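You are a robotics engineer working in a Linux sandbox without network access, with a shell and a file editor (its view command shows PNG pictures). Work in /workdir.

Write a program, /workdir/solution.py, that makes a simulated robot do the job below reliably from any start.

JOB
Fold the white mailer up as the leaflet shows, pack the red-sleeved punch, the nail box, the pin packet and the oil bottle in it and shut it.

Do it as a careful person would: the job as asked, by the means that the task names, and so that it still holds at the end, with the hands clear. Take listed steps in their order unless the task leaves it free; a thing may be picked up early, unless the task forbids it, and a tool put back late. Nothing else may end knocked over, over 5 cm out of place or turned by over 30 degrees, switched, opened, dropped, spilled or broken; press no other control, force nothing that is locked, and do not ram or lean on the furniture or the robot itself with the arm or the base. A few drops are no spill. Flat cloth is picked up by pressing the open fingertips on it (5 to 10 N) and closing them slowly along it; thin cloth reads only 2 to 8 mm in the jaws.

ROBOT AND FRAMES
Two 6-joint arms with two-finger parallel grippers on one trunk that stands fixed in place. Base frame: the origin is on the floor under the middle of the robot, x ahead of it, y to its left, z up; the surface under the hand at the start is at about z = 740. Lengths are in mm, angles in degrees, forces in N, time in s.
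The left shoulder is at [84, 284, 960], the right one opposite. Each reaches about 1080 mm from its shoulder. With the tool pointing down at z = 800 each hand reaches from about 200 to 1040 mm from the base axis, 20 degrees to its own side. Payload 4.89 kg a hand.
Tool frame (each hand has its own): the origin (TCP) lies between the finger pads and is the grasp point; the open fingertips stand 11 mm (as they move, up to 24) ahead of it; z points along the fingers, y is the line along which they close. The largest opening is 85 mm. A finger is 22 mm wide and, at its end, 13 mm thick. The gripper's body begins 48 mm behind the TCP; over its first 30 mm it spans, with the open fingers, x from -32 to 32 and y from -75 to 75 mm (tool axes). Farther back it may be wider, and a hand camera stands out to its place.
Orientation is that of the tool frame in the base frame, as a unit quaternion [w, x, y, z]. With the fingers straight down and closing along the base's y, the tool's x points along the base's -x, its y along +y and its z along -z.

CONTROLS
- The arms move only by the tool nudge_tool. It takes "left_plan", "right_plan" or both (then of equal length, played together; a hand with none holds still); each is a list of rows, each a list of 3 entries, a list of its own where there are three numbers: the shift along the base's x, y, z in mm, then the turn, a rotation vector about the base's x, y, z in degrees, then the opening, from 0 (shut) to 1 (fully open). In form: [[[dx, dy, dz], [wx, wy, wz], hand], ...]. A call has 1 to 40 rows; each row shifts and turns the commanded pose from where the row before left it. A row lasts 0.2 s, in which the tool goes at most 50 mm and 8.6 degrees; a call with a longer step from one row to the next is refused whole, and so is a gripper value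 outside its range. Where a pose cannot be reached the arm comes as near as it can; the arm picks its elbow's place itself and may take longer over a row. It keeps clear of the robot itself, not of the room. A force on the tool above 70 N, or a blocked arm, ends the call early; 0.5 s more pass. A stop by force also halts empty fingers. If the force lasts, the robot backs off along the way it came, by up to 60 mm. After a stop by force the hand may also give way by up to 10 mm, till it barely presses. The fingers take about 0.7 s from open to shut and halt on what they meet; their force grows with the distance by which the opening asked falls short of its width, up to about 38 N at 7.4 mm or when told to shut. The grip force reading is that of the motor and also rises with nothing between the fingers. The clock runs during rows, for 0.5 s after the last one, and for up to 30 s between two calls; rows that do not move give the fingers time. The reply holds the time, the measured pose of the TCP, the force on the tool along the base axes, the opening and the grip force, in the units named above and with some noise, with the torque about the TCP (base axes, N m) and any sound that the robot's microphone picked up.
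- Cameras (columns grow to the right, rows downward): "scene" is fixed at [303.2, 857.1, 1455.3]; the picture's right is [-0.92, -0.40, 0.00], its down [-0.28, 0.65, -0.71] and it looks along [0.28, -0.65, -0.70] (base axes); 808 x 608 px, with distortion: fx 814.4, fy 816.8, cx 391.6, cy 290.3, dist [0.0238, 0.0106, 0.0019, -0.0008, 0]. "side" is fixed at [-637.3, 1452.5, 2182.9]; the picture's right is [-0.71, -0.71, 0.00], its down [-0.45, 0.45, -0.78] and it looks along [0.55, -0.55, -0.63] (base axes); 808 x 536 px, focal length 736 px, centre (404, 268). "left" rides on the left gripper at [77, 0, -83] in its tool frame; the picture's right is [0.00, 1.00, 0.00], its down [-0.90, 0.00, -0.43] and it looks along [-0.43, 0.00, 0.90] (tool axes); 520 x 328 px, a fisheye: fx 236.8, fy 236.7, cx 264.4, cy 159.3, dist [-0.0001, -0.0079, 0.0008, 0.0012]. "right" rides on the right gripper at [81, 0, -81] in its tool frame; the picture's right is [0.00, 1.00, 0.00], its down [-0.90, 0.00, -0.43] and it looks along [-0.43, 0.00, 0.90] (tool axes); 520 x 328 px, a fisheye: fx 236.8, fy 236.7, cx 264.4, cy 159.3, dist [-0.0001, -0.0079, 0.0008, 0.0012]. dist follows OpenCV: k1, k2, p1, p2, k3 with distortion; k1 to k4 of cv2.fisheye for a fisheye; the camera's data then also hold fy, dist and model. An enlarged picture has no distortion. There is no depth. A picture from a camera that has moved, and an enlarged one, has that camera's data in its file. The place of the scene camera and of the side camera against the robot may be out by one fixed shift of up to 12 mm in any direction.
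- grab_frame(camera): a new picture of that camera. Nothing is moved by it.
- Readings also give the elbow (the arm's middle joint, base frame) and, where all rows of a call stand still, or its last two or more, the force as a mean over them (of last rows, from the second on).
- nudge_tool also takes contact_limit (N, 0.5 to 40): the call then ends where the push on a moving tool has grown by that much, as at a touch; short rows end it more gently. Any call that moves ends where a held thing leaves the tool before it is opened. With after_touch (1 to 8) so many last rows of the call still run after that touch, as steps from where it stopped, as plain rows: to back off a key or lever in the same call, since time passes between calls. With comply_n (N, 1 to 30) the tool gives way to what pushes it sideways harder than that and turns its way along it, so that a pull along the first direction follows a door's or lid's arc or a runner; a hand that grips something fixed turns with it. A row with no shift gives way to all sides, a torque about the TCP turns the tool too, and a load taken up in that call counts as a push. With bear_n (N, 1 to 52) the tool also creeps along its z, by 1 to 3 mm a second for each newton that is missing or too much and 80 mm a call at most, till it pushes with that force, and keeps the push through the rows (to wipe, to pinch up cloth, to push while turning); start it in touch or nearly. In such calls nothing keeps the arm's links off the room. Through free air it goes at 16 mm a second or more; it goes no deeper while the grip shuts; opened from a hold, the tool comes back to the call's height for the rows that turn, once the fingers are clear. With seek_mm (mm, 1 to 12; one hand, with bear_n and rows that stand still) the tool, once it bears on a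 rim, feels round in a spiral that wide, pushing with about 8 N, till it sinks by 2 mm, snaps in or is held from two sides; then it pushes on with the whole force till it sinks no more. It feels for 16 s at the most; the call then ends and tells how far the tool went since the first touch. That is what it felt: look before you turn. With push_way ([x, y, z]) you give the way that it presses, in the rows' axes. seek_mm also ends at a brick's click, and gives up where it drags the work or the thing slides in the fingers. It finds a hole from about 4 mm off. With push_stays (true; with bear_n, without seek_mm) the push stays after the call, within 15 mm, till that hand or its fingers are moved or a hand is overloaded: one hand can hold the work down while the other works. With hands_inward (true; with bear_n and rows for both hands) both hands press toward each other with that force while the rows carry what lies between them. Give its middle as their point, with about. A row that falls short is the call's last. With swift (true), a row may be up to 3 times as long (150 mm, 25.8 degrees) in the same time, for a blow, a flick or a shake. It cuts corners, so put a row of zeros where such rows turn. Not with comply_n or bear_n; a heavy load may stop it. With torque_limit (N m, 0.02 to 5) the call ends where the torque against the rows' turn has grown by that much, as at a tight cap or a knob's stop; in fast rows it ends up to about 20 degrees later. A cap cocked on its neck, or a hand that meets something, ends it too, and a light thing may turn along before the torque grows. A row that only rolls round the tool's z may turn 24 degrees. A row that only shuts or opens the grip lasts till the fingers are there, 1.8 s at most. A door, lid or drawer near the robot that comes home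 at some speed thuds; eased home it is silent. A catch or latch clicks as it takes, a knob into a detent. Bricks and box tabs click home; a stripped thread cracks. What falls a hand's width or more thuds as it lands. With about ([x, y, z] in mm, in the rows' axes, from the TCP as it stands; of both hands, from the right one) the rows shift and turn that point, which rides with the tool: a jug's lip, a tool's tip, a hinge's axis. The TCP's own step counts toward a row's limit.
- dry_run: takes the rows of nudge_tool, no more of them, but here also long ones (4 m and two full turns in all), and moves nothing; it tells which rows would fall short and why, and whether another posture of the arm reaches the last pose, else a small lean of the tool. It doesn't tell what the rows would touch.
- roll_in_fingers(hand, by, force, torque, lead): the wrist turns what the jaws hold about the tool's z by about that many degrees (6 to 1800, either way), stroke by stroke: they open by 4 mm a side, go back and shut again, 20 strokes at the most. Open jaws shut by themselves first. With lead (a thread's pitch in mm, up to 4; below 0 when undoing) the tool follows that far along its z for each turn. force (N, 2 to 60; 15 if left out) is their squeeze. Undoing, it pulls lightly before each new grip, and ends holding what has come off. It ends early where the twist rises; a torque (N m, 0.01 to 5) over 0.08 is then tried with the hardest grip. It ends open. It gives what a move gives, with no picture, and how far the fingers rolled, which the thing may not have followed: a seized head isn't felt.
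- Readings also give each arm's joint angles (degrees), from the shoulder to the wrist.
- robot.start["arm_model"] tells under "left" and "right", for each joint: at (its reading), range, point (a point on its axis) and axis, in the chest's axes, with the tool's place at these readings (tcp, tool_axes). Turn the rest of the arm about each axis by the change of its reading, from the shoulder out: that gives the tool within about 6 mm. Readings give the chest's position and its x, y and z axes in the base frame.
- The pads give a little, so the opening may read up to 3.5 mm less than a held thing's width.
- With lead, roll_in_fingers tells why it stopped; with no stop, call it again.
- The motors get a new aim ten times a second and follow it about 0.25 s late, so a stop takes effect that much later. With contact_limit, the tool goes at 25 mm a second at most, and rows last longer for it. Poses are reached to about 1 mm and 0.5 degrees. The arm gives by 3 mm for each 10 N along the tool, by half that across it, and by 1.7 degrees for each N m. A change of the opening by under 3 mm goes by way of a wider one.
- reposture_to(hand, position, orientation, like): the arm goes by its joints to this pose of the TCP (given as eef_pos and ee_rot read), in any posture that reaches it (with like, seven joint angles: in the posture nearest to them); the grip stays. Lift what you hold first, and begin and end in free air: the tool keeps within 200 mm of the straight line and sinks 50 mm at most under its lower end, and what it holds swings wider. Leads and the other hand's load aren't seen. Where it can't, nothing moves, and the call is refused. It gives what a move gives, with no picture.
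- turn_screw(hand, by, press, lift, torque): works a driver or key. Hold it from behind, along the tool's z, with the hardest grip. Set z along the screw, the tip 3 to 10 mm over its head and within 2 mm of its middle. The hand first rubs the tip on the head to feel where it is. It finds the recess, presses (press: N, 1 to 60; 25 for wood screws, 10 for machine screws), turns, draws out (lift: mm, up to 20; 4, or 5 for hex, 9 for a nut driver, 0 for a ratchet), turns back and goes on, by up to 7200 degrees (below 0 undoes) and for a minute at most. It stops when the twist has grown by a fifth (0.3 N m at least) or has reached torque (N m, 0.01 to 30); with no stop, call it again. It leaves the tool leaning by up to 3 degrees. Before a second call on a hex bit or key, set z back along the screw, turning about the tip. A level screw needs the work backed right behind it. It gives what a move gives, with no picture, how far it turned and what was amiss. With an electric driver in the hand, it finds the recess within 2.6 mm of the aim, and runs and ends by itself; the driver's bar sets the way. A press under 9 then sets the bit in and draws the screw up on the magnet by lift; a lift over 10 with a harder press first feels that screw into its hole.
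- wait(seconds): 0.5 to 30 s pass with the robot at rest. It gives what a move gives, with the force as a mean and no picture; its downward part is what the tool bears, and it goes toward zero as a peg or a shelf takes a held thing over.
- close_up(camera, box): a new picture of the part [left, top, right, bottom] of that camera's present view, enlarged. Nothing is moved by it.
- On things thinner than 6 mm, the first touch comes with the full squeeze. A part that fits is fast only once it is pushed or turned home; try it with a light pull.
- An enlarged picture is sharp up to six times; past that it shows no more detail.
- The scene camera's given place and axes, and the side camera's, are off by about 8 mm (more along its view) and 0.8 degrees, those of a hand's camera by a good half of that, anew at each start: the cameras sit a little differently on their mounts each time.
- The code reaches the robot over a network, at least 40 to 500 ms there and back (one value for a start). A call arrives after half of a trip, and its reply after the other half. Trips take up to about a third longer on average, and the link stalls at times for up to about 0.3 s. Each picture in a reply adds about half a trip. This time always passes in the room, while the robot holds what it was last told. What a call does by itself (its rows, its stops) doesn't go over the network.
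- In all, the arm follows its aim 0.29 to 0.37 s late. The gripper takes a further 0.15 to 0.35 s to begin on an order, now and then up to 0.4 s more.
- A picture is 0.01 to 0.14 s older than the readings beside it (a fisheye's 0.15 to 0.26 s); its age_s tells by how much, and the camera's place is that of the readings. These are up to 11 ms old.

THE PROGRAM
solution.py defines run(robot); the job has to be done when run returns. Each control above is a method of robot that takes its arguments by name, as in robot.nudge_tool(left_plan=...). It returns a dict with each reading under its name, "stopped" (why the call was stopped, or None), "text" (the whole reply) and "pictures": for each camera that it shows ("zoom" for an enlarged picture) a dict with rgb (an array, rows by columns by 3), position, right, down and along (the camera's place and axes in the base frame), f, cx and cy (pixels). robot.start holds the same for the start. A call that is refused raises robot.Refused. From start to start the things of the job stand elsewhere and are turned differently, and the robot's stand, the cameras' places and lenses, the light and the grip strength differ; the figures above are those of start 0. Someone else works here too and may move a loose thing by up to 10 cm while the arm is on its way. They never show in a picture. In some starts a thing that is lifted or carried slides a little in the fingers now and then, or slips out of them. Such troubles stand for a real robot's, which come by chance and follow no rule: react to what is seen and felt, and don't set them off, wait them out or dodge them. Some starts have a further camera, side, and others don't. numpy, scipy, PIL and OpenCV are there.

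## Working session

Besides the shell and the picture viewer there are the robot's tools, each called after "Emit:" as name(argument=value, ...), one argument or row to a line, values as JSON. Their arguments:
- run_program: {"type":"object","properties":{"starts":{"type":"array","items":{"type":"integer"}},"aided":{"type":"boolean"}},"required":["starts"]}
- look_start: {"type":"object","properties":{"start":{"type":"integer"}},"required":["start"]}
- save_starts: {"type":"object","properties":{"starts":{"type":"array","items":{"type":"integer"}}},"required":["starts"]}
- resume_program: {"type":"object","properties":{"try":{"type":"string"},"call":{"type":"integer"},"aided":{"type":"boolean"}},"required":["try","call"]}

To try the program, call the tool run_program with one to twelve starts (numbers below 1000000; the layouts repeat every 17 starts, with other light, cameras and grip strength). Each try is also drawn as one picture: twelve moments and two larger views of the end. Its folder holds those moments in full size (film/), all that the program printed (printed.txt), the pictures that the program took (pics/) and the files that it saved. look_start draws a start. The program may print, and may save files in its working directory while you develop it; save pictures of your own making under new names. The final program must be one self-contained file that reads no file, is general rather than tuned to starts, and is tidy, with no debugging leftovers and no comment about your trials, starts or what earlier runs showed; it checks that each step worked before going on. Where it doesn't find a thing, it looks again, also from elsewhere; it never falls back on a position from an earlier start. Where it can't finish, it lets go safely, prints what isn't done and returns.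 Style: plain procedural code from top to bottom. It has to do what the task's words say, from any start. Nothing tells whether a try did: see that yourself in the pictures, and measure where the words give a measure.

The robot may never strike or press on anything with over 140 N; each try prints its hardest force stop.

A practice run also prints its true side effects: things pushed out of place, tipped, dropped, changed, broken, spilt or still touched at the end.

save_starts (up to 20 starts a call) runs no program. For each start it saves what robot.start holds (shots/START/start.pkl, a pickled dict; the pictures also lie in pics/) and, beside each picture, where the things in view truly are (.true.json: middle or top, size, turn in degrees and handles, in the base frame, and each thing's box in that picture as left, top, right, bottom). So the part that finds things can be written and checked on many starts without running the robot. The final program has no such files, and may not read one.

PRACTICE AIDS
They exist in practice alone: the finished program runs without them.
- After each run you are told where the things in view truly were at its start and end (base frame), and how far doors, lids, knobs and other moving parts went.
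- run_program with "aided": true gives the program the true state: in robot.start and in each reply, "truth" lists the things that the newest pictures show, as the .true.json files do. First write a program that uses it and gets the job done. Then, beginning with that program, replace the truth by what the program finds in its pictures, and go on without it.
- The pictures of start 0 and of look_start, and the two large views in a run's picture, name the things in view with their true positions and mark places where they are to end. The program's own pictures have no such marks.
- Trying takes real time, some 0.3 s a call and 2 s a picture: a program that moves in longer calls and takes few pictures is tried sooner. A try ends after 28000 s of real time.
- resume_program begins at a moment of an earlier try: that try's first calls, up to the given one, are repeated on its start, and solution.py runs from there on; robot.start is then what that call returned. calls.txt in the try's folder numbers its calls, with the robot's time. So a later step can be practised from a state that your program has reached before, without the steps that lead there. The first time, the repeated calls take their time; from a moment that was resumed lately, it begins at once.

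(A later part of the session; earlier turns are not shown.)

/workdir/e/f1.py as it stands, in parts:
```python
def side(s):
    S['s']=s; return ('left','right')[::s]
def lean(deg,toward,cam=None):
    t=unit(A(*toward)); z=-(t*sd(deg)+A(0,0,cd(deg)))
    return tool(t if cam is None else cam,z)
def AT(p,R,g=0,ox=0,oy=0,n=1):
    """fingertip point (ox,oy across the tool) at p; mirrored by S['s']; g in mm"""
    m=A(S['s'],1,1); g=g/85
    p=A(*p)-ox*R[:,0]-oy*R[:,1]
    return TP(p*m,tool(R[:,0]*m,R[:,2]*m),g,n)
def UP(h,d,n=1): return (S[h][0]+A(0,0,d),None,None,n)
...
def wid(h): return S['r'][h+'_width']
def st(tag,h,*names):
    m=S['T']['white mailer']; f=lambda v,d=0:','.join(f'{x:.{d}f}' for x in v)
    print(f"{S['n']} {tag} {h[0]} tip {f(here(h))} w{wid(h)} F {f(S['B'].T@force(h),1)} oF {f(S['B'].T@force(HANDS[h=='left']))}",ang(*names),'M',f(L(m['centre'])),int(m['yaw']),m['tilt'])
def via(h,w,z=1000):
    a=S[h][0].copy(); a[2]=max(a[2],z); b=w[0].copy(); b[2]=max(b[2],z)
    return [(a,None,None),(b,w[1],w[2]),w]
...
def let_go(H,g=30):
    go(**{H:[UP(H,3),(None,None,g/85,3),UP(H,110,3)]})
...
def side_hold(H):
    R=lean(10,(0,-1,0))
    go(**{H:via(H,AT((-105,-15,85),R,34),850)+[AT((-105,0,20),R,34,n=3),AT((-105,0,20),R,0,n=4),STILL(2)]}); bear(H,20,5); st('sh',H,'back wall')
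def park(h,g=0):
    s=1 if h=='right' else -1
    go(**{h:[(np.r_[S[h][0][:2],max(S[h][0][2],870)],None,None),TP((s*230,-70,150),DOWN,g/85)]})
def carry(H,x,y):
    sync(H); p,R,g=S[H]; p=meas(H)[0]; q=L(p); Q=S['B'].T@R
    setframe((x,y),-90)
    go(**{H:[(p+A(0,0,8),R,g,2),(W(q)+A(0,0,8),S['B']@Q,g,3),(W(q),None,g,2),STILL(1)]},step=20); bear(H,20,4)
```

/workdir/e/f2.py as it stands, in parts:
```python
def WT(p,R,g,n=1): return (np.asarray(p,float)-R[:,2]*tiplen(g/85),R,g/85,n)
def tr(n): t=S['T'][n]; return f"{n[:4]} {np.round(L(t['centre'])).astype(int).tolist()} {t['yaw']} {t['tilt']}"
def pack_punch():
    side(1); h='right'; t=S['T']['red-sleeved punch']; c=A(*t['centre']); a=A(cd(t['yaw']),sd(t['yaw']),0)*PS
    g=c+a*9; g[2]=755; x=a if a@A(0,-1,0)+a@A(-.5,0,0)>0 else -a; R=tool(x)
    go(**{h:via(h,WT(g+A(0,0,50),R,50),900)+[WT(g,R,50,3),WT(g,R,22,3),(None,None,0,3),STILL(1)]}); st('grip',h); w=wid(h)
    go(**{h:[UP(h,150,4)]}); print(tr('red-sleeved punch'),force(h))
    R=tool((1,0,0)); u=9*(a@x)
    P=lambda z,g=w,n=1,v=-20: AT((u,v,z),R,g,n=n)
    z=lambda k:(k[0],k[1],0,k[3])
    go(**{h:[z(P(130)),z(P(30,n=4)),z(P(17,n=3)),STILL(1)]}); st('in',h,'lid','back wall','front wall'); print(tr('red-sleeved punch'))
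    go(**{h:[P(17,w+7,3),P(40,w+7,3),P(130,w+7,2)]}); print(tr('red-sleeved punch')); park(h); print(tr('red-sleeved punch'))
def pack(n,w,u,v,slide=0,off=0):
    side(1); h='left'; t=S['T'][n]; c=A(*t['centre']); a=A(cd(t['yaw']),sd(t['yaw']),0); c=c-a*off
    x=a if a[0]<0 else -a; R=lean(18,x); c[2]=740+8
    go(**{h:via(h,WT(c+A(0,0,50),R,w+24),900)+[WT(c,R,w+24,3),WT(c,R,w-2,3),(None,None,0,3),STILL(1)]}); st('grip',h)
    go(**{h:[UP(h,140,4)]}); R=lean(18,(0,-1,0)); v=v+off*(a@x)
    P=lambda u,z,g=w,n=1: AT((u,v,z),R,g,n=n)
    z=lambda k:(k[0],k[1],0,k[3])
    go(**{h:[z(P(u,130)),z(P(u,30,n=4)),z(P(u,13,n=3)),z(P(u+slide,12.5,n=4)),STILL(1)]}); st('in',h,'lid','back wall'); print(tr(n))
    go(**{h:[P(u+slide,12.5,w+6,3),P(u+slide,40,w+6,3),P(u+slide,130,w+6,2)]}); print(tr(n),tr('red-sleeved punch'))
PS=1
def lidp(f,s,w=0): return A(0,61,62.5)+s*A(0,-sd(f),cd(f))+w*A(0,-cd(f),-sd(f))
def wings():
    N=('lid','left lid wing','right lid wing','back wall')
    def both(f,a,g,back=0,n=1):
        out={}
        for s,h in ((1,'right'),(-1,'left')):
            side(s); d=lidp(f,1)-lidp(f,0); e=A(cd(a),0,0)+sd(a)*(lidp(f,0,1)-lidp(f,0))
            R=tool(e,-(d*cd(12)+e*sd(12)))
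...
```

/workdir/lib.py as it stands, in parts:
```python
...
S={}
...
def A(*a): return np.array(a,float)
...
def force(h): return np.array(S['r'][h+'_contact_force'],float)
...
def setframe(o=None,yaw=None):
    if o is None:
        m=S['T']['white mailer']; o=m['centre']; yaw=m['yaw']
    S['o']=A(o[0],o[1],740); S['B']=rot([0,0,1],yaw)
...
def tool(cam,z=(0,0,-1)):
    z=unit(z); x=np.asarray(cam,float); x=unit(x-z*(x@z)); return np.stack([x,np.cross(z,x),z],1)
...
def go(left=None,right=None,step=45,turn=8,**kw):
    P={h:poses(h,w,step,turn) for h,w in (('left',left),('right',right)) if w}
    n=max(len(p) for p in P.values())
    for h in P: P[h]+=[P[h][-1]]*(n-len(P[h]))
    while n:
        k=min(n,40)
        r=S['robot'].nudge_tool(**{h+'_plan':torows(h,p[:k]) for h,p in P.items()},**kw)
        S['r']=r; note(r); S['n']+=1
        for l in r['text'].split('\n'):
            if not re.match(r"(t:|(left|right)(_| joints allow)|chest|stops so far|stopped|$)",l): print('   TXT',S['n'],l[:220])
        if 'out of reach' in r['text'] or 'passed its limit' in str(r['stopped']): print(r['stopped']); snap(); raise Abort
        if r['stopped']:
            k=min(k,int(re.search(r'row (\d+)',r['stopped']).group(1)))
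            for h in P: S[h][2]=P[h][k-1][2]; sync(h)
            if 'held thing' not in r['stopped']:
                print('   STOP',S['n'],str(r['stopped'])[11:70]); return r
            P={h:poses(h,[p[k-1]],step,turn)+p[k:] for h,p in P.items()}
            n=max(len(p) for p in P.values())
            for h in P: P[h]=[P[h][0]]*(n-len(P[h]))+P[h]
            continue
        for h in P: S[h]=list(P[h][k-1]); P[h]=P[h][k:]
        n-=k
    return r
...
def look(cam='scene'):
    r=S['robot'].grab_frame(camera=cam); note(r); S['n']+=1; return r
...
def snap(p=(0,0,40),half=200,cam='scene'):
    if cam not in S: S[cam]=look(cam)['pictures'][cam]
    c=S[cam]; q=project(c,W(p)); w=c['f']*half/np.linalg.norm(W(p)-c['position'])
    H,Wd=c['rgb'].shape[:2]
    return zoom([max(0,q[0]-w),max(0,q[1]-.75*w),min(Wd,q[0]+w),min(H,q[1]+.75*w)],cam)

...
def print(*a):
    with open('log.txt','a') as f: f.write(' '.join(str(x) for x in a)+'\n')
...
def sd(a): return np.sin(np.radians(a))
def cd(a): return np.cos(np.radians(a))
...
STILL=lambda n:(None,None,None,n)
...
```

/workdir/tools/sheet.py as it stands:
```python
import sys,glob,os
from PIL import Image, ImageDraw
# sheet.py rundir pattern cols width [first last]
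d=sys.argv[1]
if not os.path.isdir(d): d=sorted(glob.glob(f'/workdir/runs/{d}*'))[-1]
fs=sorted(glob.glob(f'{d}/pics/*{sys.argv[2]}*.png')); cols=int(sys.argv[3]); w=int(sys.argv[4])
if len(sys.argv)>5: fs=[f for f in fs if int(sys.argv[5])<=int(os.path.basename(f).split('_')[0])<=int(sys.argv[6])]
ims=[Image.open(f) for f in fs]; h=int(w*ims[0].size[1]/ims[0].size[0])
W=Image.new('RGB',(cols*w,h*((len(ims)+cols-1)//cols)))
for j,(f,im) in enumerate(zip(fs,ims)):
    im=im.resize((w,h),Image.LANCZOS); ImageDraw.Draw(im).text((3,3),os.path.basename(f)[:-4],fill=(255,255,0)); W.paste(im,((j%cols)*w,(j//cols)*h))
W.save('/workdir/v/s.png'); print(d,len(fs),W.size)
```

```bash
cd /workdir && cat > e/r1.py <<'E'
def main():
    setframe(); look(); side(1)
    side_hold('left'); carry('left',620,30); let_go('left',34); park('left'); setframe()
    pack_punch(); pack('nail box',42,-44,19); pack('pin packet',36,14,24,-24); pack('oil bottle',32,50,19,0,9); park('left'); look('scene'); snap((0,0,40),150)
    setframe(); wings()
E
./mk e/f1.py e/f2.py e/r1.py
```

```text
(no output)
```

Emit:
resume_program(
  try="038_start13",
  call=110,
  aided=true,
)

```text
start 13: the program ran to its end; ended at 424 s after 27 calls; force stops 1, the hardest at 72 N; side effects: set rest was pushed out of place; set box left dust is still touched; set oil is still touched; picture: runs/040_start13/film.png
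truly, at the start (base frame, mm): white mailer middle [678.0, -26.0, 741.0], turned -70.0 degrees; red-sleeved punch middle [560.0, -279.0, 762.0], turned -135.0 degrees; white mailer inside top [682.0, -25.0, 743.0], turned -70.0 degrees; nail box middle [677.0, 343.0, 751.0], turned 31.0 degrees; pin packet middle [753.0, 247.0, 749.0], turned 126.0 degrees; oil bottle middle [860.0, 235.0, 749.0], turned 138.0 degrees; white mailer front wall middle [594.0, -57.0, 741.0], turned to 0.0 degrees (shut 90.0, open 0.0); white mailer right front ear middle [640.0, -179.0, 741.0], turned to -0.0 degrees (shut 90.0, open 0.0); punch rest middle [560.0, -279.0, 745.0], turned -135.0 degrees; white mailer right outer wall middle [726.0, -156.0, 741.0], turned to -0.0 degrees (shut 90.0, open 0.0); white mailer left front ear middle [550.0, 67.0, 741.0], turned to -0.0 degrees (shut 90.0, open 0.0); white mailer right wall top middle [738.0, -188.0, 741.0], turned to 0.0 degrees (shut 90.0, open 0.0); white mailer right inner wall middle [749.0, -220.0, 741.0], turned to 0.0 degrees (shut 90.0, open 0.0); leaflet middle [934.0, 509.0, 873.0], turned -91.0 degrees; white mailer left outer wall middle [630.0, 105.0, 741.0], turned to -0.0 degrees (shut 90.0, open 0.0); white mailer back wall middle [762.0, 5.0, 741.0], turned to -0.0 degrees (shut 90.0, open 0.0)
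truly, at the end (base frame, mm): white mailer middle [560.0, -233.0, 802.0], turned -83.0 degrees; red-sleeved punch middle [528.0, -346.0, 761.0], turned -130.0 degrees; white mailer inside top [564.0, -232.0, 802.0], turned -83.0 degrees; nail box middle [679.0, 340.0, 751.0], turned 31.0 degrees; pin packet middle [643.0, 41.0, 749.0], turned 179.0 degrees; oil bottle middle [646.0, -23.0, 824.0], turned 180.0 degrees; white mailer left lid wing middle [627.0, -71.0, 839.0], turned to -8.8 degrees (shut 90.0, open 0.0); white mailer front wall middle [504.0, -220.0, 839.0], turned to 84.4 degrees (shut 90.0, open 0.0); white mailer lid middle [636.0, -177.0, 893.0], turned to 12.9 degrees (shut 90.0, open 0.0); white mailer right wall top middle [580.0, -297.0, 903.0], turned to 81.9 degrees (shut 90.0, open 0.0); white mailer right front ear middle [541.0, -312.0, 884.0], turned to 89.5 degrees (shut 90.0, open 0.0); white mailer right inner wall middle [575.0, -308.0, 876.0], turned to 97.4 degrees (shut 90.0, open 0.0); white mailer tuck flap middle [638.0, -138.0, 968.0], turned to 2.6 degrees (shut 90.0, open 0.0); white mailer right outer wall middle [576.0, -315.0, 878.0], turned to 89.5 degrees (shut 90.0, open 0.0); white mailer back wall middle [626.0, -218.0, 817.0], turned to 84.1 degrees (shut 90.0, open 0.0); white mailer left wall top middle [559.0, -111.0, 807.0], turned to 89.5 degrees (shut 90.0, open 0.0)
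truly, parts that move: white mailer front wall turns from 90 (shut) to 0 (open) degrees: 0 at the start, 0 to 0 on the way, 0 at the end; white mailer right front ear turns from 90 (shut) to 0 (open) degrees: -0 at the start, -0 to -0 on the way, -0 at the end; white mailer right outer wall turns from 90 (shut) to 0 (open) degrees: -0 at the start, -0 to -0 on the way, -0 at the end; white mailer left front ear turns from 90 (shut) to 0 (open) degrees: -0 at the start, -0 to -0 on the way, -0 at the end; white mailer right wall top turns from 90 (shut) to 0 (open) degrees: 0 at the start, 0 to 0 on the way, 0 at the end; white mailer right inner wall turns from 90 (shut) to 0 (open) degrees: 0 at the start, 0 to 0 on the way, 0 at the end; white mailer left outer wall turns from 90 (shut) to 0 (open) degrees: -0 at the start, -0 to -0 on the way, -0 at the end; white mailer back wall turns from 90 (shut) to 0 (open) degrees: -0 at the start, -0 to -0 on the way, -0 at the end
```

```bash
cd /workdir && ./lg; ls runs/040*/ runs/040*/pics; tail -30 runs/040*/calls.txt
```

```text
040_start13 09:09
3 sh l tip -107,1,19 w9.7 F -0.8,-3.6,21.0 oF -1,0,1 bw=87.8 M -1,0,2 -90 0
8 grip r tip 315,-64,13 w31.7 F 0.1,0.6,-0.1 oF -0,-0,-1  M 0,0,1 -90 0
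red- [307, -58, 21] -129.0 15 [ 0.4 -0.4  0. ]
11 in r tip 9,-21,16 w0.0 F -0.5,-0.5,0.2 oF 0,-0,0 l=0.5 bw=87.8 fw=85.3 M 0,0,1 -90 0
red- [307, -58, 21] -129.0 15
red- [307, -58, 21] -129.0 15
red- [307, -58, 21] -129.0 15
14 grip l tip -307,53,4 w42.3 F 0.3,-0.5,1.1 oF -1,0,1  M 1,-16,1 -91 0
17 in l tip -44,18,10 w0.0 F -0.4,0.3,0.1 oF 1,0,-1 l=0.5 bw=87.8 M 1,-16,1 -91 0
nail [-309, 59, 11] 31.0 0
nail [-309, 59, 11] 31.0 0 red- [307, -58, 21] -129.0 15
19 grip l tip -217,133,7 w36.1 F 0.3,0.4,0.1 oF 0,0,0  M -40,9,1 -103 0
21 in l tip -9,23,14 w36.1 F 1.5,-0.9,4.7 oF 0,1,2 l=0.4? bw=87.8? M 148,-30,64 -93 36
pin  [-8, 23, 17] -180.0 1
pin  [-10, 23, 9] 179.0 0 red- [307, -58, 21] -129.0 15
23 grip l tip -198,246,8 w31.9 F -0.4,1.0,0.5 oF -0,-0,-1  M 141,-27,19 -98 9
stopped in row 13 (left hand): the force on the tool passed its limit at 72 N (the readings are from after the stop); the commanded pose is now the measured one
ABORT 27
runs/040_start13/:
calls.txt
film
film.png
log.txt
pics
printed.txt
solution.py

runs/040_start13/pics:
153_scene.json
153_scene.png
181_scene.json
181_scene.png
182_zoom.json
182_zoom.png
108 341.8 s nudge_tool
109 343.5 s nudge_tool
110 347.8 s nudge_tool
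111 348.0 s grab_frame
112 353.0 s nudge_tool
113 354.8 s nudge_tool
114 358.0 s nudge_tool
115 359.6 s nudge_tool
116 362.4 s nudge_tool
117 364.2 s nudge_tool
118 369.0 s nudge_tool
119 371.2 s nudge_tool
120 372.2 s nudge_tool
121 376.0 s nudge_tool
122 379.2 s nudge_tool
123 382.6 s nudge_tool
124 387.7 s nudge_tool
125 389.9 s nudge_tool
126 390.9 s nudge_tool
127 395.3 s nudge_tool
128 398.5 s nudge_tool
129 403.6 s nudge_tool
130 405.2 s nudge_tool
131 409.8 s nudge_tool
132 413.5 s nudge_tool
133 418.5 s nudge_tool
134 420.0 s nudge_tool
135 423.3 s nudge_tool
136 423.5 s grab_frame
137 424.0 s close_up
```

View /workdir/runs/040_start13/film.png

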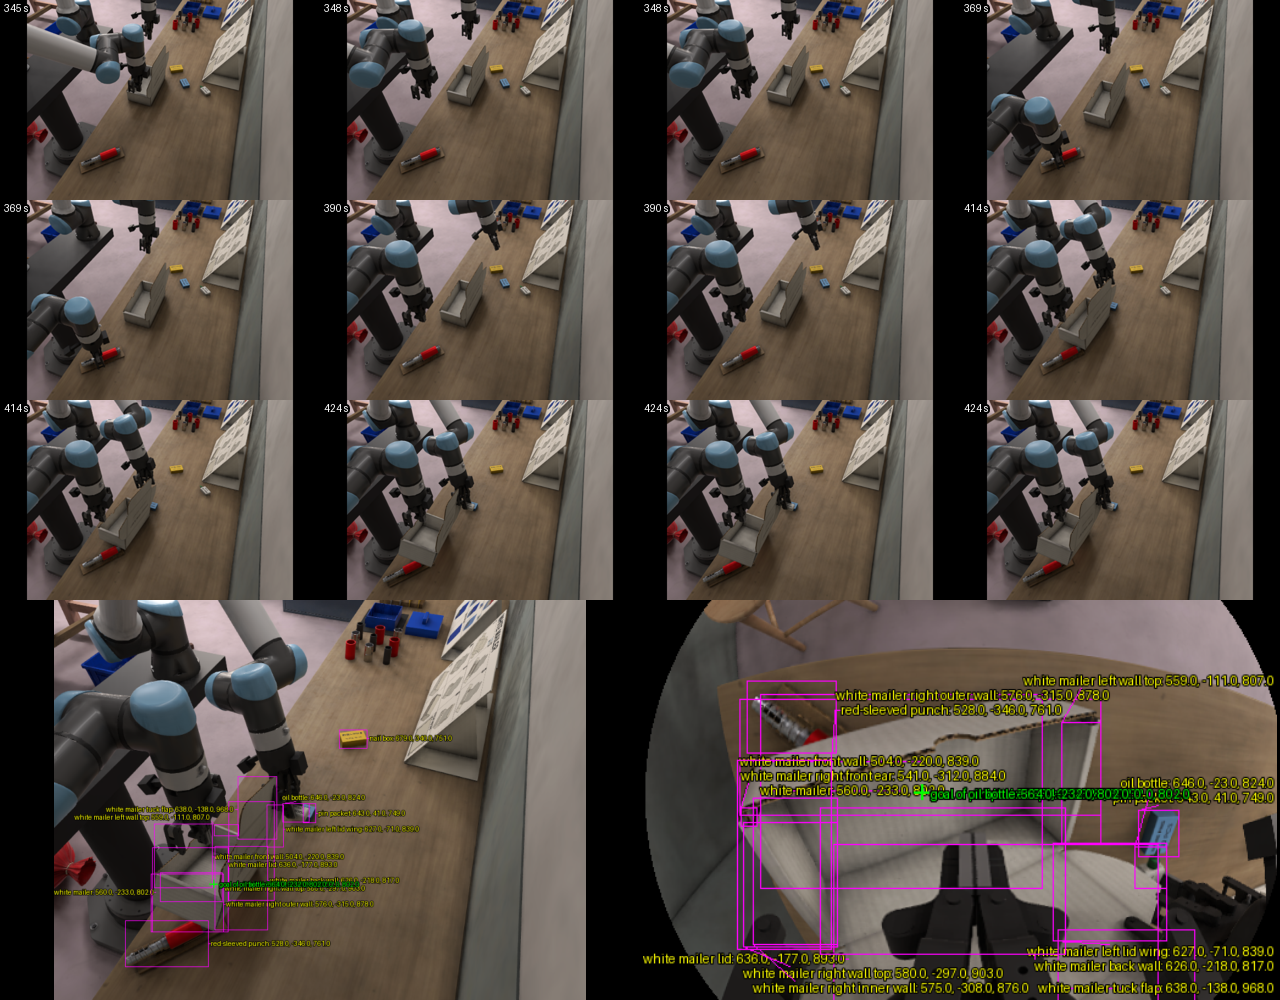

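```bash
cd /workdir && python3 - <<'E'
s=open('lib.py').read()
s=s.replace("""            if 'held thing' not in r['stopped']:
                print('   STOP',S['n'],str(r['stopped'])[11:70]); return r
""","""            print('   STOP',S['n'],str(r['stopped'])[11:110])
            if 'held thing' not in r['stopped']: return r
""")
open('lib.py','w').write(s)
E
cat > e/r1.py <<'E'
def main():
    setframe(); look(); side(1)
    side_hold('left'); carry('left',620,30); let_go('left',34); park('left'); setframe()
    h='right'; t=S['T']['red-sleeved punch']; c=A(*t['centre']); a=A(cd(t['yaw']),sd(t['yaw']),0); print(t)
    for off in (-9,9):
        t=S['T']['red-sleeved punch']; c=A(*t['centre']); a=A(cd(t['yaw']),sd(t['yaw']),0)
        g=c+a*off; g[2]=754; x=a if a@A(-.5,-1,0)>0 else -a; R=tool(x)
        go(**{h:via(h,WT(g+A(0,0,50),R,50),900)+[WT(g,R,50,3),STILL(2)]}); look('right')
        go(**{h:[(None,None,0,1),STILL(2)]}); st('grip',h); print(S['r']['right_grasp_force'])
        for k in range(3):
            go(**{h:[UP(h,8,2),STILL(2)]}); st('up',h); print(S['r']['right_grasp_force'],S['r']['right_ft_torque'],tr('red-sleeved punch'))
        look('right'); look('scene')
        go(**{h:[UP(h,-23,4),STILL(1),(None,None,50/85,3),UP(h,50,2)]})
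E
./mk e/f1.py e/f2.py e/r1.py
```

```text
(no output)
```

Emit:
resume_program(
  try="038_start13",
  call=110,
  aided=true,
)

```text
start 13: the program ran to its end; ended at 392 s after 25 calls; force stops 0; side effects: none; picture: runs/041_start13/film.png
truly, at the start (base frame, mm): white mailer middle [678.0, -26.0, 741.0], turned -70.0 degrees; red-sleeved punch middle [560.0, -279.0, 762.0], turned -135.0 degrees; white mailer inside top [682.0, -25.0, 743.0], turned -70.0 degrees; nail box middle [677.0, 343.0, 751.0], turned 31.0 degrees; pin packet middle [753.0, 247.0, 749.0], turned 126.0 degrees; oil bottle middle [860.0, 235.0, 749.0], turned 138.0 degrees; white mailer front wall middle [594.0, -57.0, 741.0], turned to 0.0 degrees (shut 90.0, open 0.0); white mailer right front ear middle [640.0, -179.0, 741.0], turned to -0.0 degrees (shut 90.0, open 0.0); punch rest middle [560.0, -279.0, 745.0], turned -135.0 degrees; white mailer right outer wall middle [726.0, -156.0, 741.0], turned to -0.0 degrees (shut 90.0, open 0.0); white mailer left front ear middle [550.0, 67.0, 741.0], turned to -0.0 degrees (shut 90.0, open 0.0); white mailer right wall top middle [738.0, -188.0, 741.0], turned to 0.0 degrees (shut 90.0, open 0.0); white mailer right inner wall middle [749.0, -220.0, 741.0], turned to 0.0 degrees (shut 90.0, open 0.0); leaflet middle [934.0, 509.0, 873.0], turned -91.0 degrees; white mailer left outer wall middle [630.0, 105.0, 741.0], turned to -0.0 degrees (shut 90.0, open 0.0); white mailer back wall middle [762.0, 5.0, 741.0], turned to -0.0 degrees (shut 90.0, open 0.0)
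truly, at the end (base frame, mm): white mailer middle [620.0, 31.0, 741.0], turned -90.0 degrees; red-sleeved punch middle [562.0, -279.0, 762.0], turned -135.0 degrees; white mailer inside top [624.0, 31.0, 743.0], turned -90.0 degrees; nail box middle [677.0, 343.0, 751.0], turned 31.0 degrees; pin packet middle [753.0, 247.0, 749.0], turned 126.0 degrees; oil bottle middle [860.0, 235.0, 749.0], turned 138.0 degrees; punch rest middle [561.0, -280.0, 745.0], turned -135.0 degrees; white mailer left wall top middle [620.0, 136.0, 803.0], turned to 89.1 degrees (shut 90.0, open 0.0); white mailer left lid wing middle [683.0, 151.0, 861.0], turned to 0.0 degrees (shut 90.0, open 0.0); white mailer left front ear middle [585.0, 136.0, 773.0], turned to 89.5 degrees (shut 90.0, open 0.0); white mailer left outer wall middle [620.0, 140.0, 772.0], turned to 89.5 degrees (shut 90.0, open 0.0); white mailer left inner wall middle [620.0, 132.0, 773.0], turned to 90.2 degrees (shut 90.0, open 0.0); white mailer left back ear middle [654.0, 136.0, 772.0], turned to 89.5 degrees (shut 90.0, open 0.0); white mailer right wall top middle [620.0, -74.0, 803.0], turned to 81.8 degrees (shut 90.0, open 0.0); white mailer right front ear middle [585.0, -74.0, 773.0], turned to 89.5 degrees (shut 90.0, open 0.0); white mailer right outer wall middle [620.0, -78.0, 772.0], turned to 89.6 degrees (shut 90.0, open 0.0)
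truly, parts that move: white mailer front wall turns from 90 (shut) to 0 (open) degrees: 0 at the start, 0 to 0 on the way, 0 at the end; white mailer right front ear turns from 90 (shut) to 0 (open) degrees: -0 at the start, -0 to -0 on the way, -0 at the end; white mailer right outer wall turns from 90 (shut) to 0 (open) degrees: -0 at the start, -0 to -0 on the way, -0 at the end; white mailer left front ear turns from 90 (shut) to 0 (open) degrees: -0 at the start, -0 to -0 on the way, -0 at the end; white mailer right wall top turns from 90 (shut) to 0 (open) degrees: 0 at the start, 0 to 0 on the way, 0 at the end; white mailer right inner wall turns from 90 (shut) to 0 (open) degrees: 0 at the start, 0 to 0 on the way, 0 at the end; white mailer left outer wall turns from 90 (shut) to 0 (open) degrees: -0 at the start, -0 to -0 on the way, -0 at the end; white mailer back wall turns from 90 (shut) to 0 (open) degrees: -0 at the start, -0 to -0 on the way, -0 at the end
```

```bash
cd /workdir && ./lg "" 330; python3 tools/sheet.py 041 'right' 2 700
```

```text
041_start13 09:12
3 sh l tip -107,1,19 w9.7 F -0.6,-3.1,18.4 oF -1,0,1 bw=87.8 M -1,0,2 -90 0
{'name': 'red-sleeved punch', 'centre': [560.0, -279.0, 762.0], 'size': [150.0, 32.0, 32.0], 'yaw': -135.0, 'tilt': 4, 'foot_top_z': [745.0, 779.0], 't': 364.2}
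10 grip r tip 304,-53,13 w31.6 F 0.2,-0.6,0.3 oF 0,-0,1  M 0,0,1 -90 0
29.0
11 up r tip 303,-53,18 w31.6 F 0.5,-0.6,-2.3 oF -0,-0,-0  M 0,0,1 -90 0
28.8 [-0.04, -0.02, -0.02] red- [310, -60, 29] -135.0 5
12 up r tip 305,-53,28 w31.6 F -0.5,-0.5,-1.9 oF 0,-0,0  M 0,0,1 -90 0
29.0 [-0.01, -0.03, -0.01] red- [311, -59, 37] -135.0 5
13 up r tip 304,-53,34 w31.6 F 0.5,0.1,-1.4 oF -0,-0,2  M 0,0,1 -90 0
28.4 [-0.01, 0.03, -0.01] red- [311, -59, 44] -135.0 5
19 grip r tip 316,-63,10 w31.3 F -0.2,0.3,0.2 oF -0,0,0  M 0,0,1 -90 0
28.9
20 up r tip 315,-63,18 w31.3 F -0.5,-0.3,-3.0 oF 0,-1,-0  M 0,0,1 -90 0
29.1 [-0.03, 0.02, -0.01] red- [310, -58, 29] -135.0 11
21 up r tip 314,-65,24 w31.3 F 1.0,0.2,-2.0 oF -0,0,1  M 0,0,1 -90 0
29.0 [-0.01, 0.04, -0.01] red- [309, -58, 36] -135.0 11
22 up r tip 315,-63,35 w31.3 F 0.3,0.1,-1.8 oF 0,-1,-1  M 0,0,1 -90 0
28.7 [-0.03, 0.01, -0.01] red- [309, -57, 46] -135.0 11
/workdir/runs/041_start13 4 (1400, 882)
```

View /workdir/v/s.png

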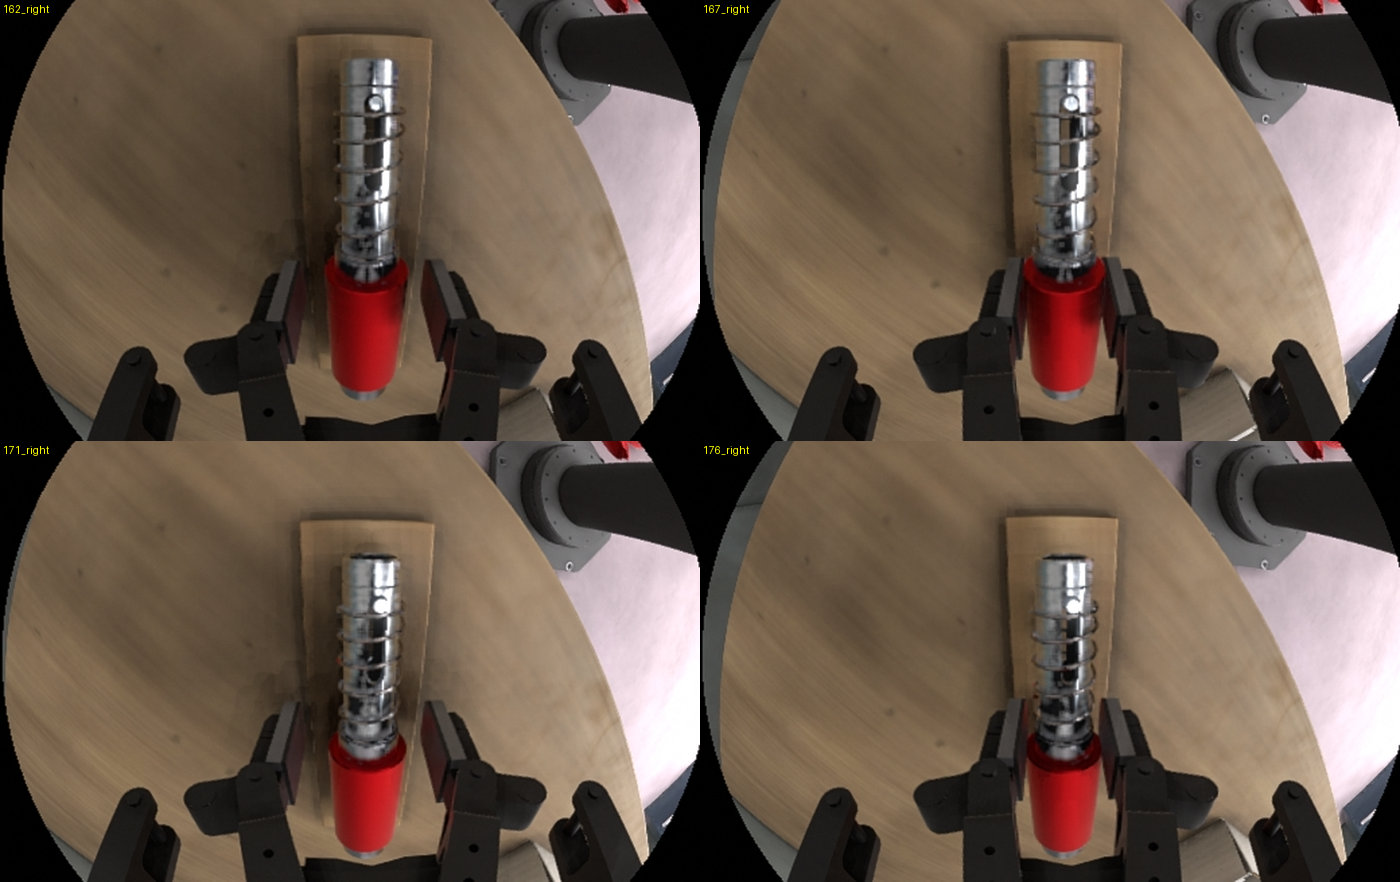

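```bash
cd /workdir && cat > e/r1.py <<'E'
def main():
    setframe(); look(); side(1)
    for h,n,w,z,ln in (('right','red-sleeved punch',32,754,0),('left','nail box',42,746,18),('left','nail box',42,744,0)):
      for k in range(3):
        t=S['T'][n]; c=A(*t['centre']); a=A(cd(t['yaw']),sd(t['yaw']),0)
        g=c.copy(); g[2]=z; x=a if a@A(-.5,-1,0)>0 else -a; R=lean(ln,x)
        go(**{h:via(h,WT(g+A(0,0,50),R,w+20),900)+[WT(g,R,w+20,3),WT(g,R,w-8,3),(None,None,0,3),STILL(1)]}); st('grip',h); print(S['r'][h+'_grasp_force'])
        go(**{h:[UP(h,80,2)]}); st('up',h); print(S['r'][h+'_grasp_force'],tr(n))
        if wid(h)>5: go(**{h:[UP(h,-79,6),STILL(1),(None,None,(w+20)/85,3),UP(h,0,2)]})
E
./mk e/f1.py e/f2.py e/r1.py
```

```text
(no output)
```

Emit:
resume_program(
  try="038_start13",
  call=110,
  aided=true,
)

```text
start 13: the program ran to its end; ended at 430 s after 28 calls; force stops 0; side effects: none; picture: runs/042_start13/film.png
truly, at the start (base frame, mm): white mailer middle [678.0, -26.0, 741.0], turned -70.0 degrees; red-sleeved punch middle [560.0, -279.0, 762.0], turned -135.0 degrees; white mailer inside top [682.0, -25.0, 743.0], turned -70.0 degrees; nail box middle [677.0, 343.0, 751.0], turned 31.0 degrees; pin packet middle [753.0, 247.0, 749.0], turned 126.0 degrees; oil bottle middle [860.0, 235.0, 749.0], turned 138.0 degrees; white mailer front wall middle [594.0, -57.0, 741.0], turned to 0.0 degrees (shut 90.0, open 0.0); white mailer right front ear middle [640.0, -179.0, 741.0], turned to -0.0 degrees (shut 90.0, open 0.0); punch rest middle [560.0, -279.0, 745.0], turned -135.0 degrees; white mailer right outer wall middle [726.0, -156.0, 741.0], turned to -0.0 degrees (shut 90.0, open 0.0); white mailer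 left front ear middle [550.0, 67.0, 741.0], turned to -0.0 degrees (shut 90.0, open 0.0); white mailer right wall top middle [738.0, -188.0, 741.0], turned to 0.0 degrees (shut 90.0, open 0.0); white mailer right inner wall middle [749.0, -220.0, 741.0], turned to 0.0 degrees (shut 90.0, open 0.0); leaflet middle [934.0, 509.0, 873.0], turned -91.0 degrees; white mailer left outer wall middle [630.0, 105.0, 741.0], turned to -0.0 degrees (shut 90.0, open 0.0); white mailer back wall middle [762.0, 5.0, 741.0], turned to -0.0 degrees (shut 90.0, open 0.0)
truly, at the end (base frame, mm): white mailer middle [539.0, 98.0, 741.0], turned -104.0 degrees; red-sleeved punch middle [559.0, -279.0, 761.0], turned -136.0 degrees; white mailer inside top [543.0, 97.0, 743.0], turned -104.0 degrees; nail box middle [679.0, 338.0, 751.0], turned 31.0 degrees; pin packet middle [753.0, 247.0, 749.0], turned 126.0 degrees; oil bottle middle [860.0, 235.0, 749.0], turned 138.0 degrees; punch rest middle [560.0, -279.0, 745.0], turned -136.0 degrees; white mailer left lid wing middle [631.0, 198.0, 861.0], turned to -1.5 degrees (shut 90.0, open 0.0); white mailer left back ear middle [597.0, 192.0, 772.0], turned to 89.5 degrees (shut 90.0, open 0.0); white mailer left wall top middle [564.0, 200.0, 802.0], turned to 90.7 degrees (shut 90.0, open 0.0); white mailer left outer wall middle [565.0, 203.0, 772.0], turned to 89.5 degrees (shut 90.0, open 0.0); white mailer left inner wall middle [563.0, 196.0, 772.0], turned to 88.6 degrees (shut 90.0, open 0.0); white mailer left front ear middle [530.0, 208.0, 773.0], turned to 89.5 degrees (shut 90.0, open 0.0); white mailer right lid wing middle [573.0, -34.0, 861.0], turned to 0.0 degrees (shut 90.0, open 0.0); white mailer lid middle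 [602.0, 82.0, 860.0], turned to -0.9 degrees (shut 90.0, open 0.0); white mailer right back ear middle [547.0, -12.0, 772.0], turned to 89.5 degrees (shut 90.0, open 0.0)
truly, parts that move: white mailer front wall turns from 90 (shut) to 0 (open) degrees: 0 at the start, 0 to 0 on the way, 0 at the end; white mailer right front ear turns from 90 (shut) to 0 (open) degrees: -0 at the start, -0 to -0 on the way, -0 at the end; white mailer right outer wall turns from 90 (shut) to 0 (open) degrees: -0 at the start, -0 to -0 on the way, -0 at the end; white mailer left front ear turns from 90 (shut) to 0 (open) degrees: -0 at the start, -0 to -0 on the way, -0 at the end; white mailer right wall top turns from 90 (shut) to 0 (open) degrees: 0 at the start, 0 to 0 on the way, 0 at the end; white mailer right inner wall turns from 90 (shut) to 0 (open) degrees: 0 at the start, 0 to 0 on the way, 0 at the end; white mailer left outer wall turns from 90 (shut) to 0 (open) degrees: -0 at the start, -0 to -0 on the way, -0 at the end; white mailer back wall turns from 90 (shut) to 0 (open) degrees: -0 at the start, -0 to -0 on the way, -0 at the end
```

```bash
cd /workdir && ./lg "" 330
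```

```text
042_start13 09:15
2 grip r tip 429,-16,11 w31.8 F 0.4,-0.5,0.4 oF -0,-1,-0  M 0,0,1 -90 0
28.9
3 up r tip 428,-17,92 w31.8 F -1.0,0.4,-1.7 oF 0,-0,-1  M 0,0,1 -90 0
29.1 red- [430, -20, 104] -135.0 5
5 grip r tip 430,-17,11 w31.6 F -0.9,-0.2,-0.3 oF 1,-1,-0  M 0,0,1 -90 0
28.0
6 up r tip 429,-19,91 w31.6 F 1.2,-0.7,-1.4 oF 0,-1,1  M 0,0,1 -90 0
28.0 red- [431, -22, 104] -135.0 9
8 grip r tip 429,-19,9 w30.8 F 0.5,0.5,-0.1 oF 0,0,-0  M 0,0,1 -90 0
28.4
9 up r tip 430,-15,88 w30.8 F -0.5,0.5,-2.9 oF 1,0,0  M 0,0,1 -90 0
28.4 red- [431, -18, 101] -135.0 14
11 grip l tip -192,101,4 w41.8 F 0.9,-0.6,-1.4 oF 1,1,0  M 54,-39,1 -104 0
28.6
12 up l tip -190,101,88 w41.8 F 0.4,0.4,-0.6 oF 0,-0,-0  M 54,-39,1 -104 0
28.3 nail [-189, 100, 92] 31.0 0
14 grip l tip -189,100,6 w41.9 F 0.3,-0.2,-0.1 oF 0,0,1  M 54,-39,1 -104 0
29.0
15 up l tip -187,101,84 w41.9 F -0.6,0.4,-0.4 oF -1,0,1  M 54,-39,1 -104 0
28.2 nail [-188, 100, 91] 31.0 0
17 grip l tip -190,102,5 w42.3 F -0.1,0.0,-0.6 oF -1,1,0  M 54,-39,1 -104 0
27.9
18 up l tip -191,104,85 w42.3 F 0.4,-0.4,-0.3 oF -1,-1,0  M 54,-39,1 -104 0
28.4 nail [-189, 101, 93] 31.0 0
20 grip l tip -188,100,2 w41.9 F -0.1,0.4,-1.2 oF 0,-1,0  M 54,-39,1 -104 0
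28.3
21 up l tip -189,100,82 w41.9 F -0.1,1.3,-0.2 oF -1,0,0  M 54,-39,1 -104 0
28.5 nail [-189, 99, 93] 31.0 0
23 grip l tip -188,103,2 w42.1 F -0.2,0.4,-1.2 oF 1,1,1  M 54,-39,1 -104 0
28.7
24 up l tip -186,98,80 w42.1 F 0.0,0.2,-0.3 oF -1,0,0  M 54,-39,1 -104 0
28.4 nail [-185, 97, 92] 31.0 0
26 grip l tip -187,102,2 w41.9 F 0.8,-0.3,-1.5 oF 0,1,0  M 54,-39,1 -104 0
28.1
27 up l tip -185,104,84 w41.9 F 0.2,-0.1,-1.3 oF 0,0,0  M 54,-39,1 -104 0
27.8 nail [-184, 102, 95] 31.0 0
```

```bash
cd /workdir && python3 - <<'E'
s=open('e/f2.py').read()
a=s.index('def pack_punch'); b=s.index('PS=1')
s=s[:a]+'''def pack_punch():
    side(1); h='right'
    for k in range(3):
        t=S['T']['red-sleeved punch']; c=A(*t['centre']); a=A(cd(t['yaw']),sd(t['yaw']),0)
        g=c-a*9; g[2]=754; x=a if a@A(-.5,-1,0)>0 else -a; R=tool(x)
        go(**{h:via(h,WT(g+A(0,0,50),R,50),900)+[WT(g,R,50,3),WT(g,R,22,3),(None,None,0,3),STILL(1)]}); st('grip',h); w=wid(h)
        go(**{h:[UP(h,20,2),UP(h,150,4)]}); print(tr('red-sleeved punch'),force(h))
        if wid(h)>10: break
    R=tool((1,0,0)); u=-9*(a@x)
    P=lambda z,g=w,n=1,v=-24: AT((u,v,z),R,g,n=n)
    z=lambda k:(k[0],k[1],0,k[3])
    go(**{h:[z(AT((280,-24,130),R,w)),z(P(130)),z(P(30,n=4)),z(P(12,n=3)),STILL(1)]}); st('in',h,'lid','back wall','front wall'); print(tr('red-sleeved punch'))
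    go(**{h:[P(12,w+7,3),P(40,w+7,3),P(130,w+7,2)]}); print(tr('red-sleeved punch')); park(h); print(tr('red-sleeved punch'))
def pack(n,w,u,v,slide=0,off=0):
    side(1); h='left'; Q=lean(18,(0,-1,0))
    for k in range(3):
        t=S['T'][n]; c=A(*t['centre']); a=A(cd(t['yaw']),sd(t['yaw']),0); c=c-a*off
        x=a if a[0]<0 else -a; R=lean(18,x); c[2]=740+8
        go(**{h:via(h,WT(c+A(0,0,50),R,w+24),900)+[WT(c,R,w+24,3),WT(c,R,w-2,3),(None,None,0,3),STILL(1)]}); st('grip',h)
        go(**{h:[UP(h,20,2),UP(h,140,4)]})
        if wid(h)>10: break
    R=Q; v=v+off*(a@x)*-1*-1
    P=lambda u,z,g=w,n=1: AT((u,v,z),R,g,n=n)
    z=lambda k:(k[0],k[1],0,k[3])
    go(**{h:[z(AT((-290,60,130),R,w)),z(P(-290,130)),z(P(u,130)),z(P(u,30,n=4)),z(P(u,13,n=3)),z(P(u+slide,12.5,n=4)),STILL(1)]}); st('in',h,'lid','back wall'); print(tr(n))
    go(**{h:[P(u+slide,12.5,w+6,3),P(u+slide,40,w+6,3),P(u+slide,130,w+6,2),P(-290,130,w+6)]}); print(tr(n),tr('red-sleeved punch'))
'''+s[b:]
open('e/f2.py','w').write(s)
E
cat > e/r1.py <<'E'
def main():
    setframe(); look(); side(1)
    side_hold('left'); carry('left',620,30); let_go('left',34); park('left'); setframe()
    pack_punch(); pack('nail box',42,-44,21); pack('pin packet',36,14,26,-24); pack('oil bottle',32,50,21,0,9); park('left'); look('scene'); snap((0,0,40),150)
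    setframe(); wings()
E
./mk e/f1.py e/f2.py e/r1.py
```

```text
(no output)
```

Emit:
resume_program(
  try="038_start13",
  call=110,
  aided=true,
)

```text
start 13: the program ran to its end; ended at 470 s after 43 calls; force stops 0; side effects: none; picture: runs/043_start13/film.png
truly, at the start (base frame, mm): white mailer middle [678.0, -26.0, 741.0], turned -70.0 degrees; red-sleeved punch middle [560.0, -279.0, 762.0], turned -135.0 degrees; white mailer inside top [682.0, -25.0, 743.0], turned -70.0 degrees; nail box middle [677.0, 343.0, 751.0], turned 31.0 degrees; pin packet middle [753.0, 247.0, 749.0], turned 126.0 degrees; oil bottle middle [860.0, 235.0, 749.0], turned 138.0 degrees; white mailer front wall middle [594.0, -57.0, 741.0], turned to 0.0 degrees (shut 90.0, open 0.0); white mailer right front ear middle [640.0, -179.0, 741.0], turned to -0.0 degrees (shut 90.0, open 0.0); punch rest middle [560.0, -279.0, 745.0], turned -135.0 degrees; white mailer right outer wall middle [726.0, -156.0, 741.0], turned to -0.0 degrees (shut 90.0, open 0.0); white mailer left front ear middle [550.0, 67.0, 741.0], turned to -0.0 degrees (shut 90.0, open 0.0); white mailer right wall top middle [738.0, -188.0, 741.0], turned to 0.0 degrees (shut 90.0, open 0.0); white mailer right inner wall middle [749.0, -220.0, 741.0], turned to 0.0 degrees (shut 90.0, open 0.0); leaflet middle [934.0, 509.0, 873.0], turned -91.0 degrees; white mailer left outer wall middle [630.0, 105.0, 741.0], turned to -0.0 degrees (shut 90.0, open 0.0); white mailer back wall middle [762.0, 5.0, 741.0], turned to -0.0 degrees (shut 90.0, open 0.0)
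truly, at the end (base frame, mm): white mailer middle [619.0, 44.0, 741.0], turned -89.0 degrees; red-sleeved punch middle [578.0, 42.0, 759.0], turned -87.0 degrees; white mailer inside top [623.0, 44.0, 743.0], turned -89.0 degrees; nail box middle [639.0, 101.0, 754.0], turned -1.0 degrees; pin packet middle [643.0, 44.0, 752.0], turned -178.0 degrees; oil bottle middle [641.0, -16.0, 752.0], turned -179.0 degrees; white mailer left lid wing middle [624.0, 143.0, 839.0], turned to 85.6 degrees (shut 90.0, open 0.0); white mailer right lid wing middle [629.0, -55.0, 839.0], turned to 85.7 degrees (shut 90.0, open 0.0); white mailer left wall top middle [617.0, 149.0, 803.0], turned to 88.0 degrees (shut 90.0, open 0.0); white mailer right wall top middle [622.0, -62.0, 803.0], turned to 84.4 degrees (shut 90.0, open 0.0); white mailer left front ear middle [581.0, 148.0, 773.0], turned to 89.6 degrees (shut 90.0, open 0.0); white mailer right front ear middle [586.0, -62.0, 773.0], turned to 89.5 degrees (shut 90.0, open 0.0); punch rest middle [561.0, -279.0, 745.0], turned -135.0 degrees; white mailer left outer wall middle [617.0, 152.0, 772.0], turned to 89.5 degrees (shut 90.0, open 0.0); white mailer left inner wall middle [617.0, 145.0, 773.0], turned to 91.3 degrees (shut 90.0, open 0.0); white mailer right outer wall middle [622.0, -65.0, 772.0], turned to 89.5 degrees (shut 90.0, open 0.0)
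truly, parts that move: white mailer front wall turns from 90 (shut) to 0 (open) degrees: 0 at the start, 0 to 0 on the way, 0 at the end; white mailer right front ear turns from 90 (shut) to 0 (open) degrees: -0 at the start, -0 to -0 on the way, -0 at the end; white mailer right outer wall turns from 90 (shut) to 0 (open) degrees: -0 at the start, -0 to -0 on the way, -0 at the end; white mailer left front ear turns from 90 (shut) to 0 (open) degrees: -0 at the start, -0 to -0 on the way, -0 at the end; white mailer right wall top turns from 90 (shut) to 0 (open) degrees: 0 at the start, 0 to 0 on the way, 0 at the end; white mailer right inner wall turns from 90 (shut) to 0 (open) degrees: 0 at the start, 0 to 0 on the way, 0 at the end; white mailer left outer wall turns from 90 (shut) to 0 (open) degrees: -0 at the start, -0 to -0 on the way, -0 at the end; white mailer back wall turns from 90 (shut) to 0 (open) degrees: -0 at the start, -0 to -0 on the way, -0 at the end
```

```bash
cd /workdir && ./lg "" 230;  python3 tools/sheet.py 043 '*zoom' 3 600
```

```text
043_start13 09:20
3 sh l tip -107,1,19 w9.7 F -0.8,-3.6,21.0 oF -1,0,1 bw=87.8 M -1,0,2 -90 0
8 grip r tip 304,-49,13 w31.6 F 0.5,-0.2,0.8 oF -0,0,-0  M 0,0,1 -90 0
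red- [309, -55, 172] -135.0 5 [-0.8 -0.2 -2.4]
10 in r tip -9,-23,15 w31.6 F 1.8,-2.4,10.7 oF -0,0,-1 l=0.4 bw=87.8 fw=85.4 M 0,3,1 -90 0
red- [0, -22, 25] -90.0 5
red- [0, -15, 18] -90.0 15
red- [0, -15, 18] -90.0 15
13 grip l tip -310,59,6 w42.0 F -0.1,0.8,-1.4 oF -0,-0,-0  M 0,1,1 -90 0
15 in l tip -42,20,21 w42.0 F -1.7,-3.1,26.3 oF -0,0,0 l=0.3 bw=87.8 M 0,1,1 -90 0
nail [-42, 23, 28] 0.0 27
nail [-46, 22, 28] 0.0 27 red- [-8, -17, 18] -89.0 15
17 grip l tip -216,133,6 w35.7 F -0.5,0.6,-0.4 oF -0,0,1  M -9,0,1 -90 0
19 in l tip -10,24,10 w35.7 F -0.4,-0.2,-0.7 oF -0,0,0 l=0.3 bw=87.8 M -9,0,1 -90 0
pin  [-9, 24, 15] -180.0 0
pin  [-8, 24, 12] -180.0 0 red- [-8, -39, 19] -88.0 45
21 grip l tip -197,248,7 w31.9 F 1.0,0.1,-0.4 oF 0,0,0  M -9,0,1 -90 0
23 in l tip 53,30,25 w31.9 F -6.8,-6.5,29.7 oF 0,-0,0 l=0.3 bw=87.8 M -9,0,2 -90 0
oil  [53, 21, 31] 180.0 3
oil  [48, 21, 12] 180.0 0 red- [-11, -40, 19] -88.0 45
30 pinch l tip -122,57,137 w2.6 F -0.5,0.1,0.6 oF -0,-0,2 l=2.2 llw=-1.3 rlw=1.5 bw=87.8? M 1,-1,1 -89 0
30 pinch r tip 123,63,138 w2.5 F -0.4,-0.5,2.0 oF -0,0,1  M 1,-1,1 -89 0
32 96 l tip -93,33,138 w3.1 F -5.7,-1.4,1.1 oF 6,-1,1 l=2.1 llw=94.9 rlw=98.3 bw=87.8? M 2,-1,1 -88 0
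34 36 l tip -94,-7,108 w2.8 F -2.3,1.5,1.4 oF 4,1,-0 l=2.1? llw=94.0 rlw=96.7 bw=87.8? M 1,2,2 -89 0
36 56 l tip -96,-18,84 w3.1 F -4.0,1.3,5.5 oF 5,-2,-0 l=2.1? llw=92.0 rlw=93.2 bw=87.8? M 0,2,2 -89 0
38 rel l tip -96,-78,123 w23.9 F -0.7,0.1,-0.5 oF -0,0,-0 l=2.1? llw=85.6 rlw=85.7 bw=87.8? tf=0.9 M -1,2,1 -89 0
42 park l tip -228,-73,148 w0.0 F 0.1,-0.8,-0.2 oF -1,0,-0 l=31.8? llw=85.6 rlw=85.7 bw=87.8? tf=0.9? M -1,2,1 -89 0
/workdir/runs/043_start13 7 (1800, 1356)
```

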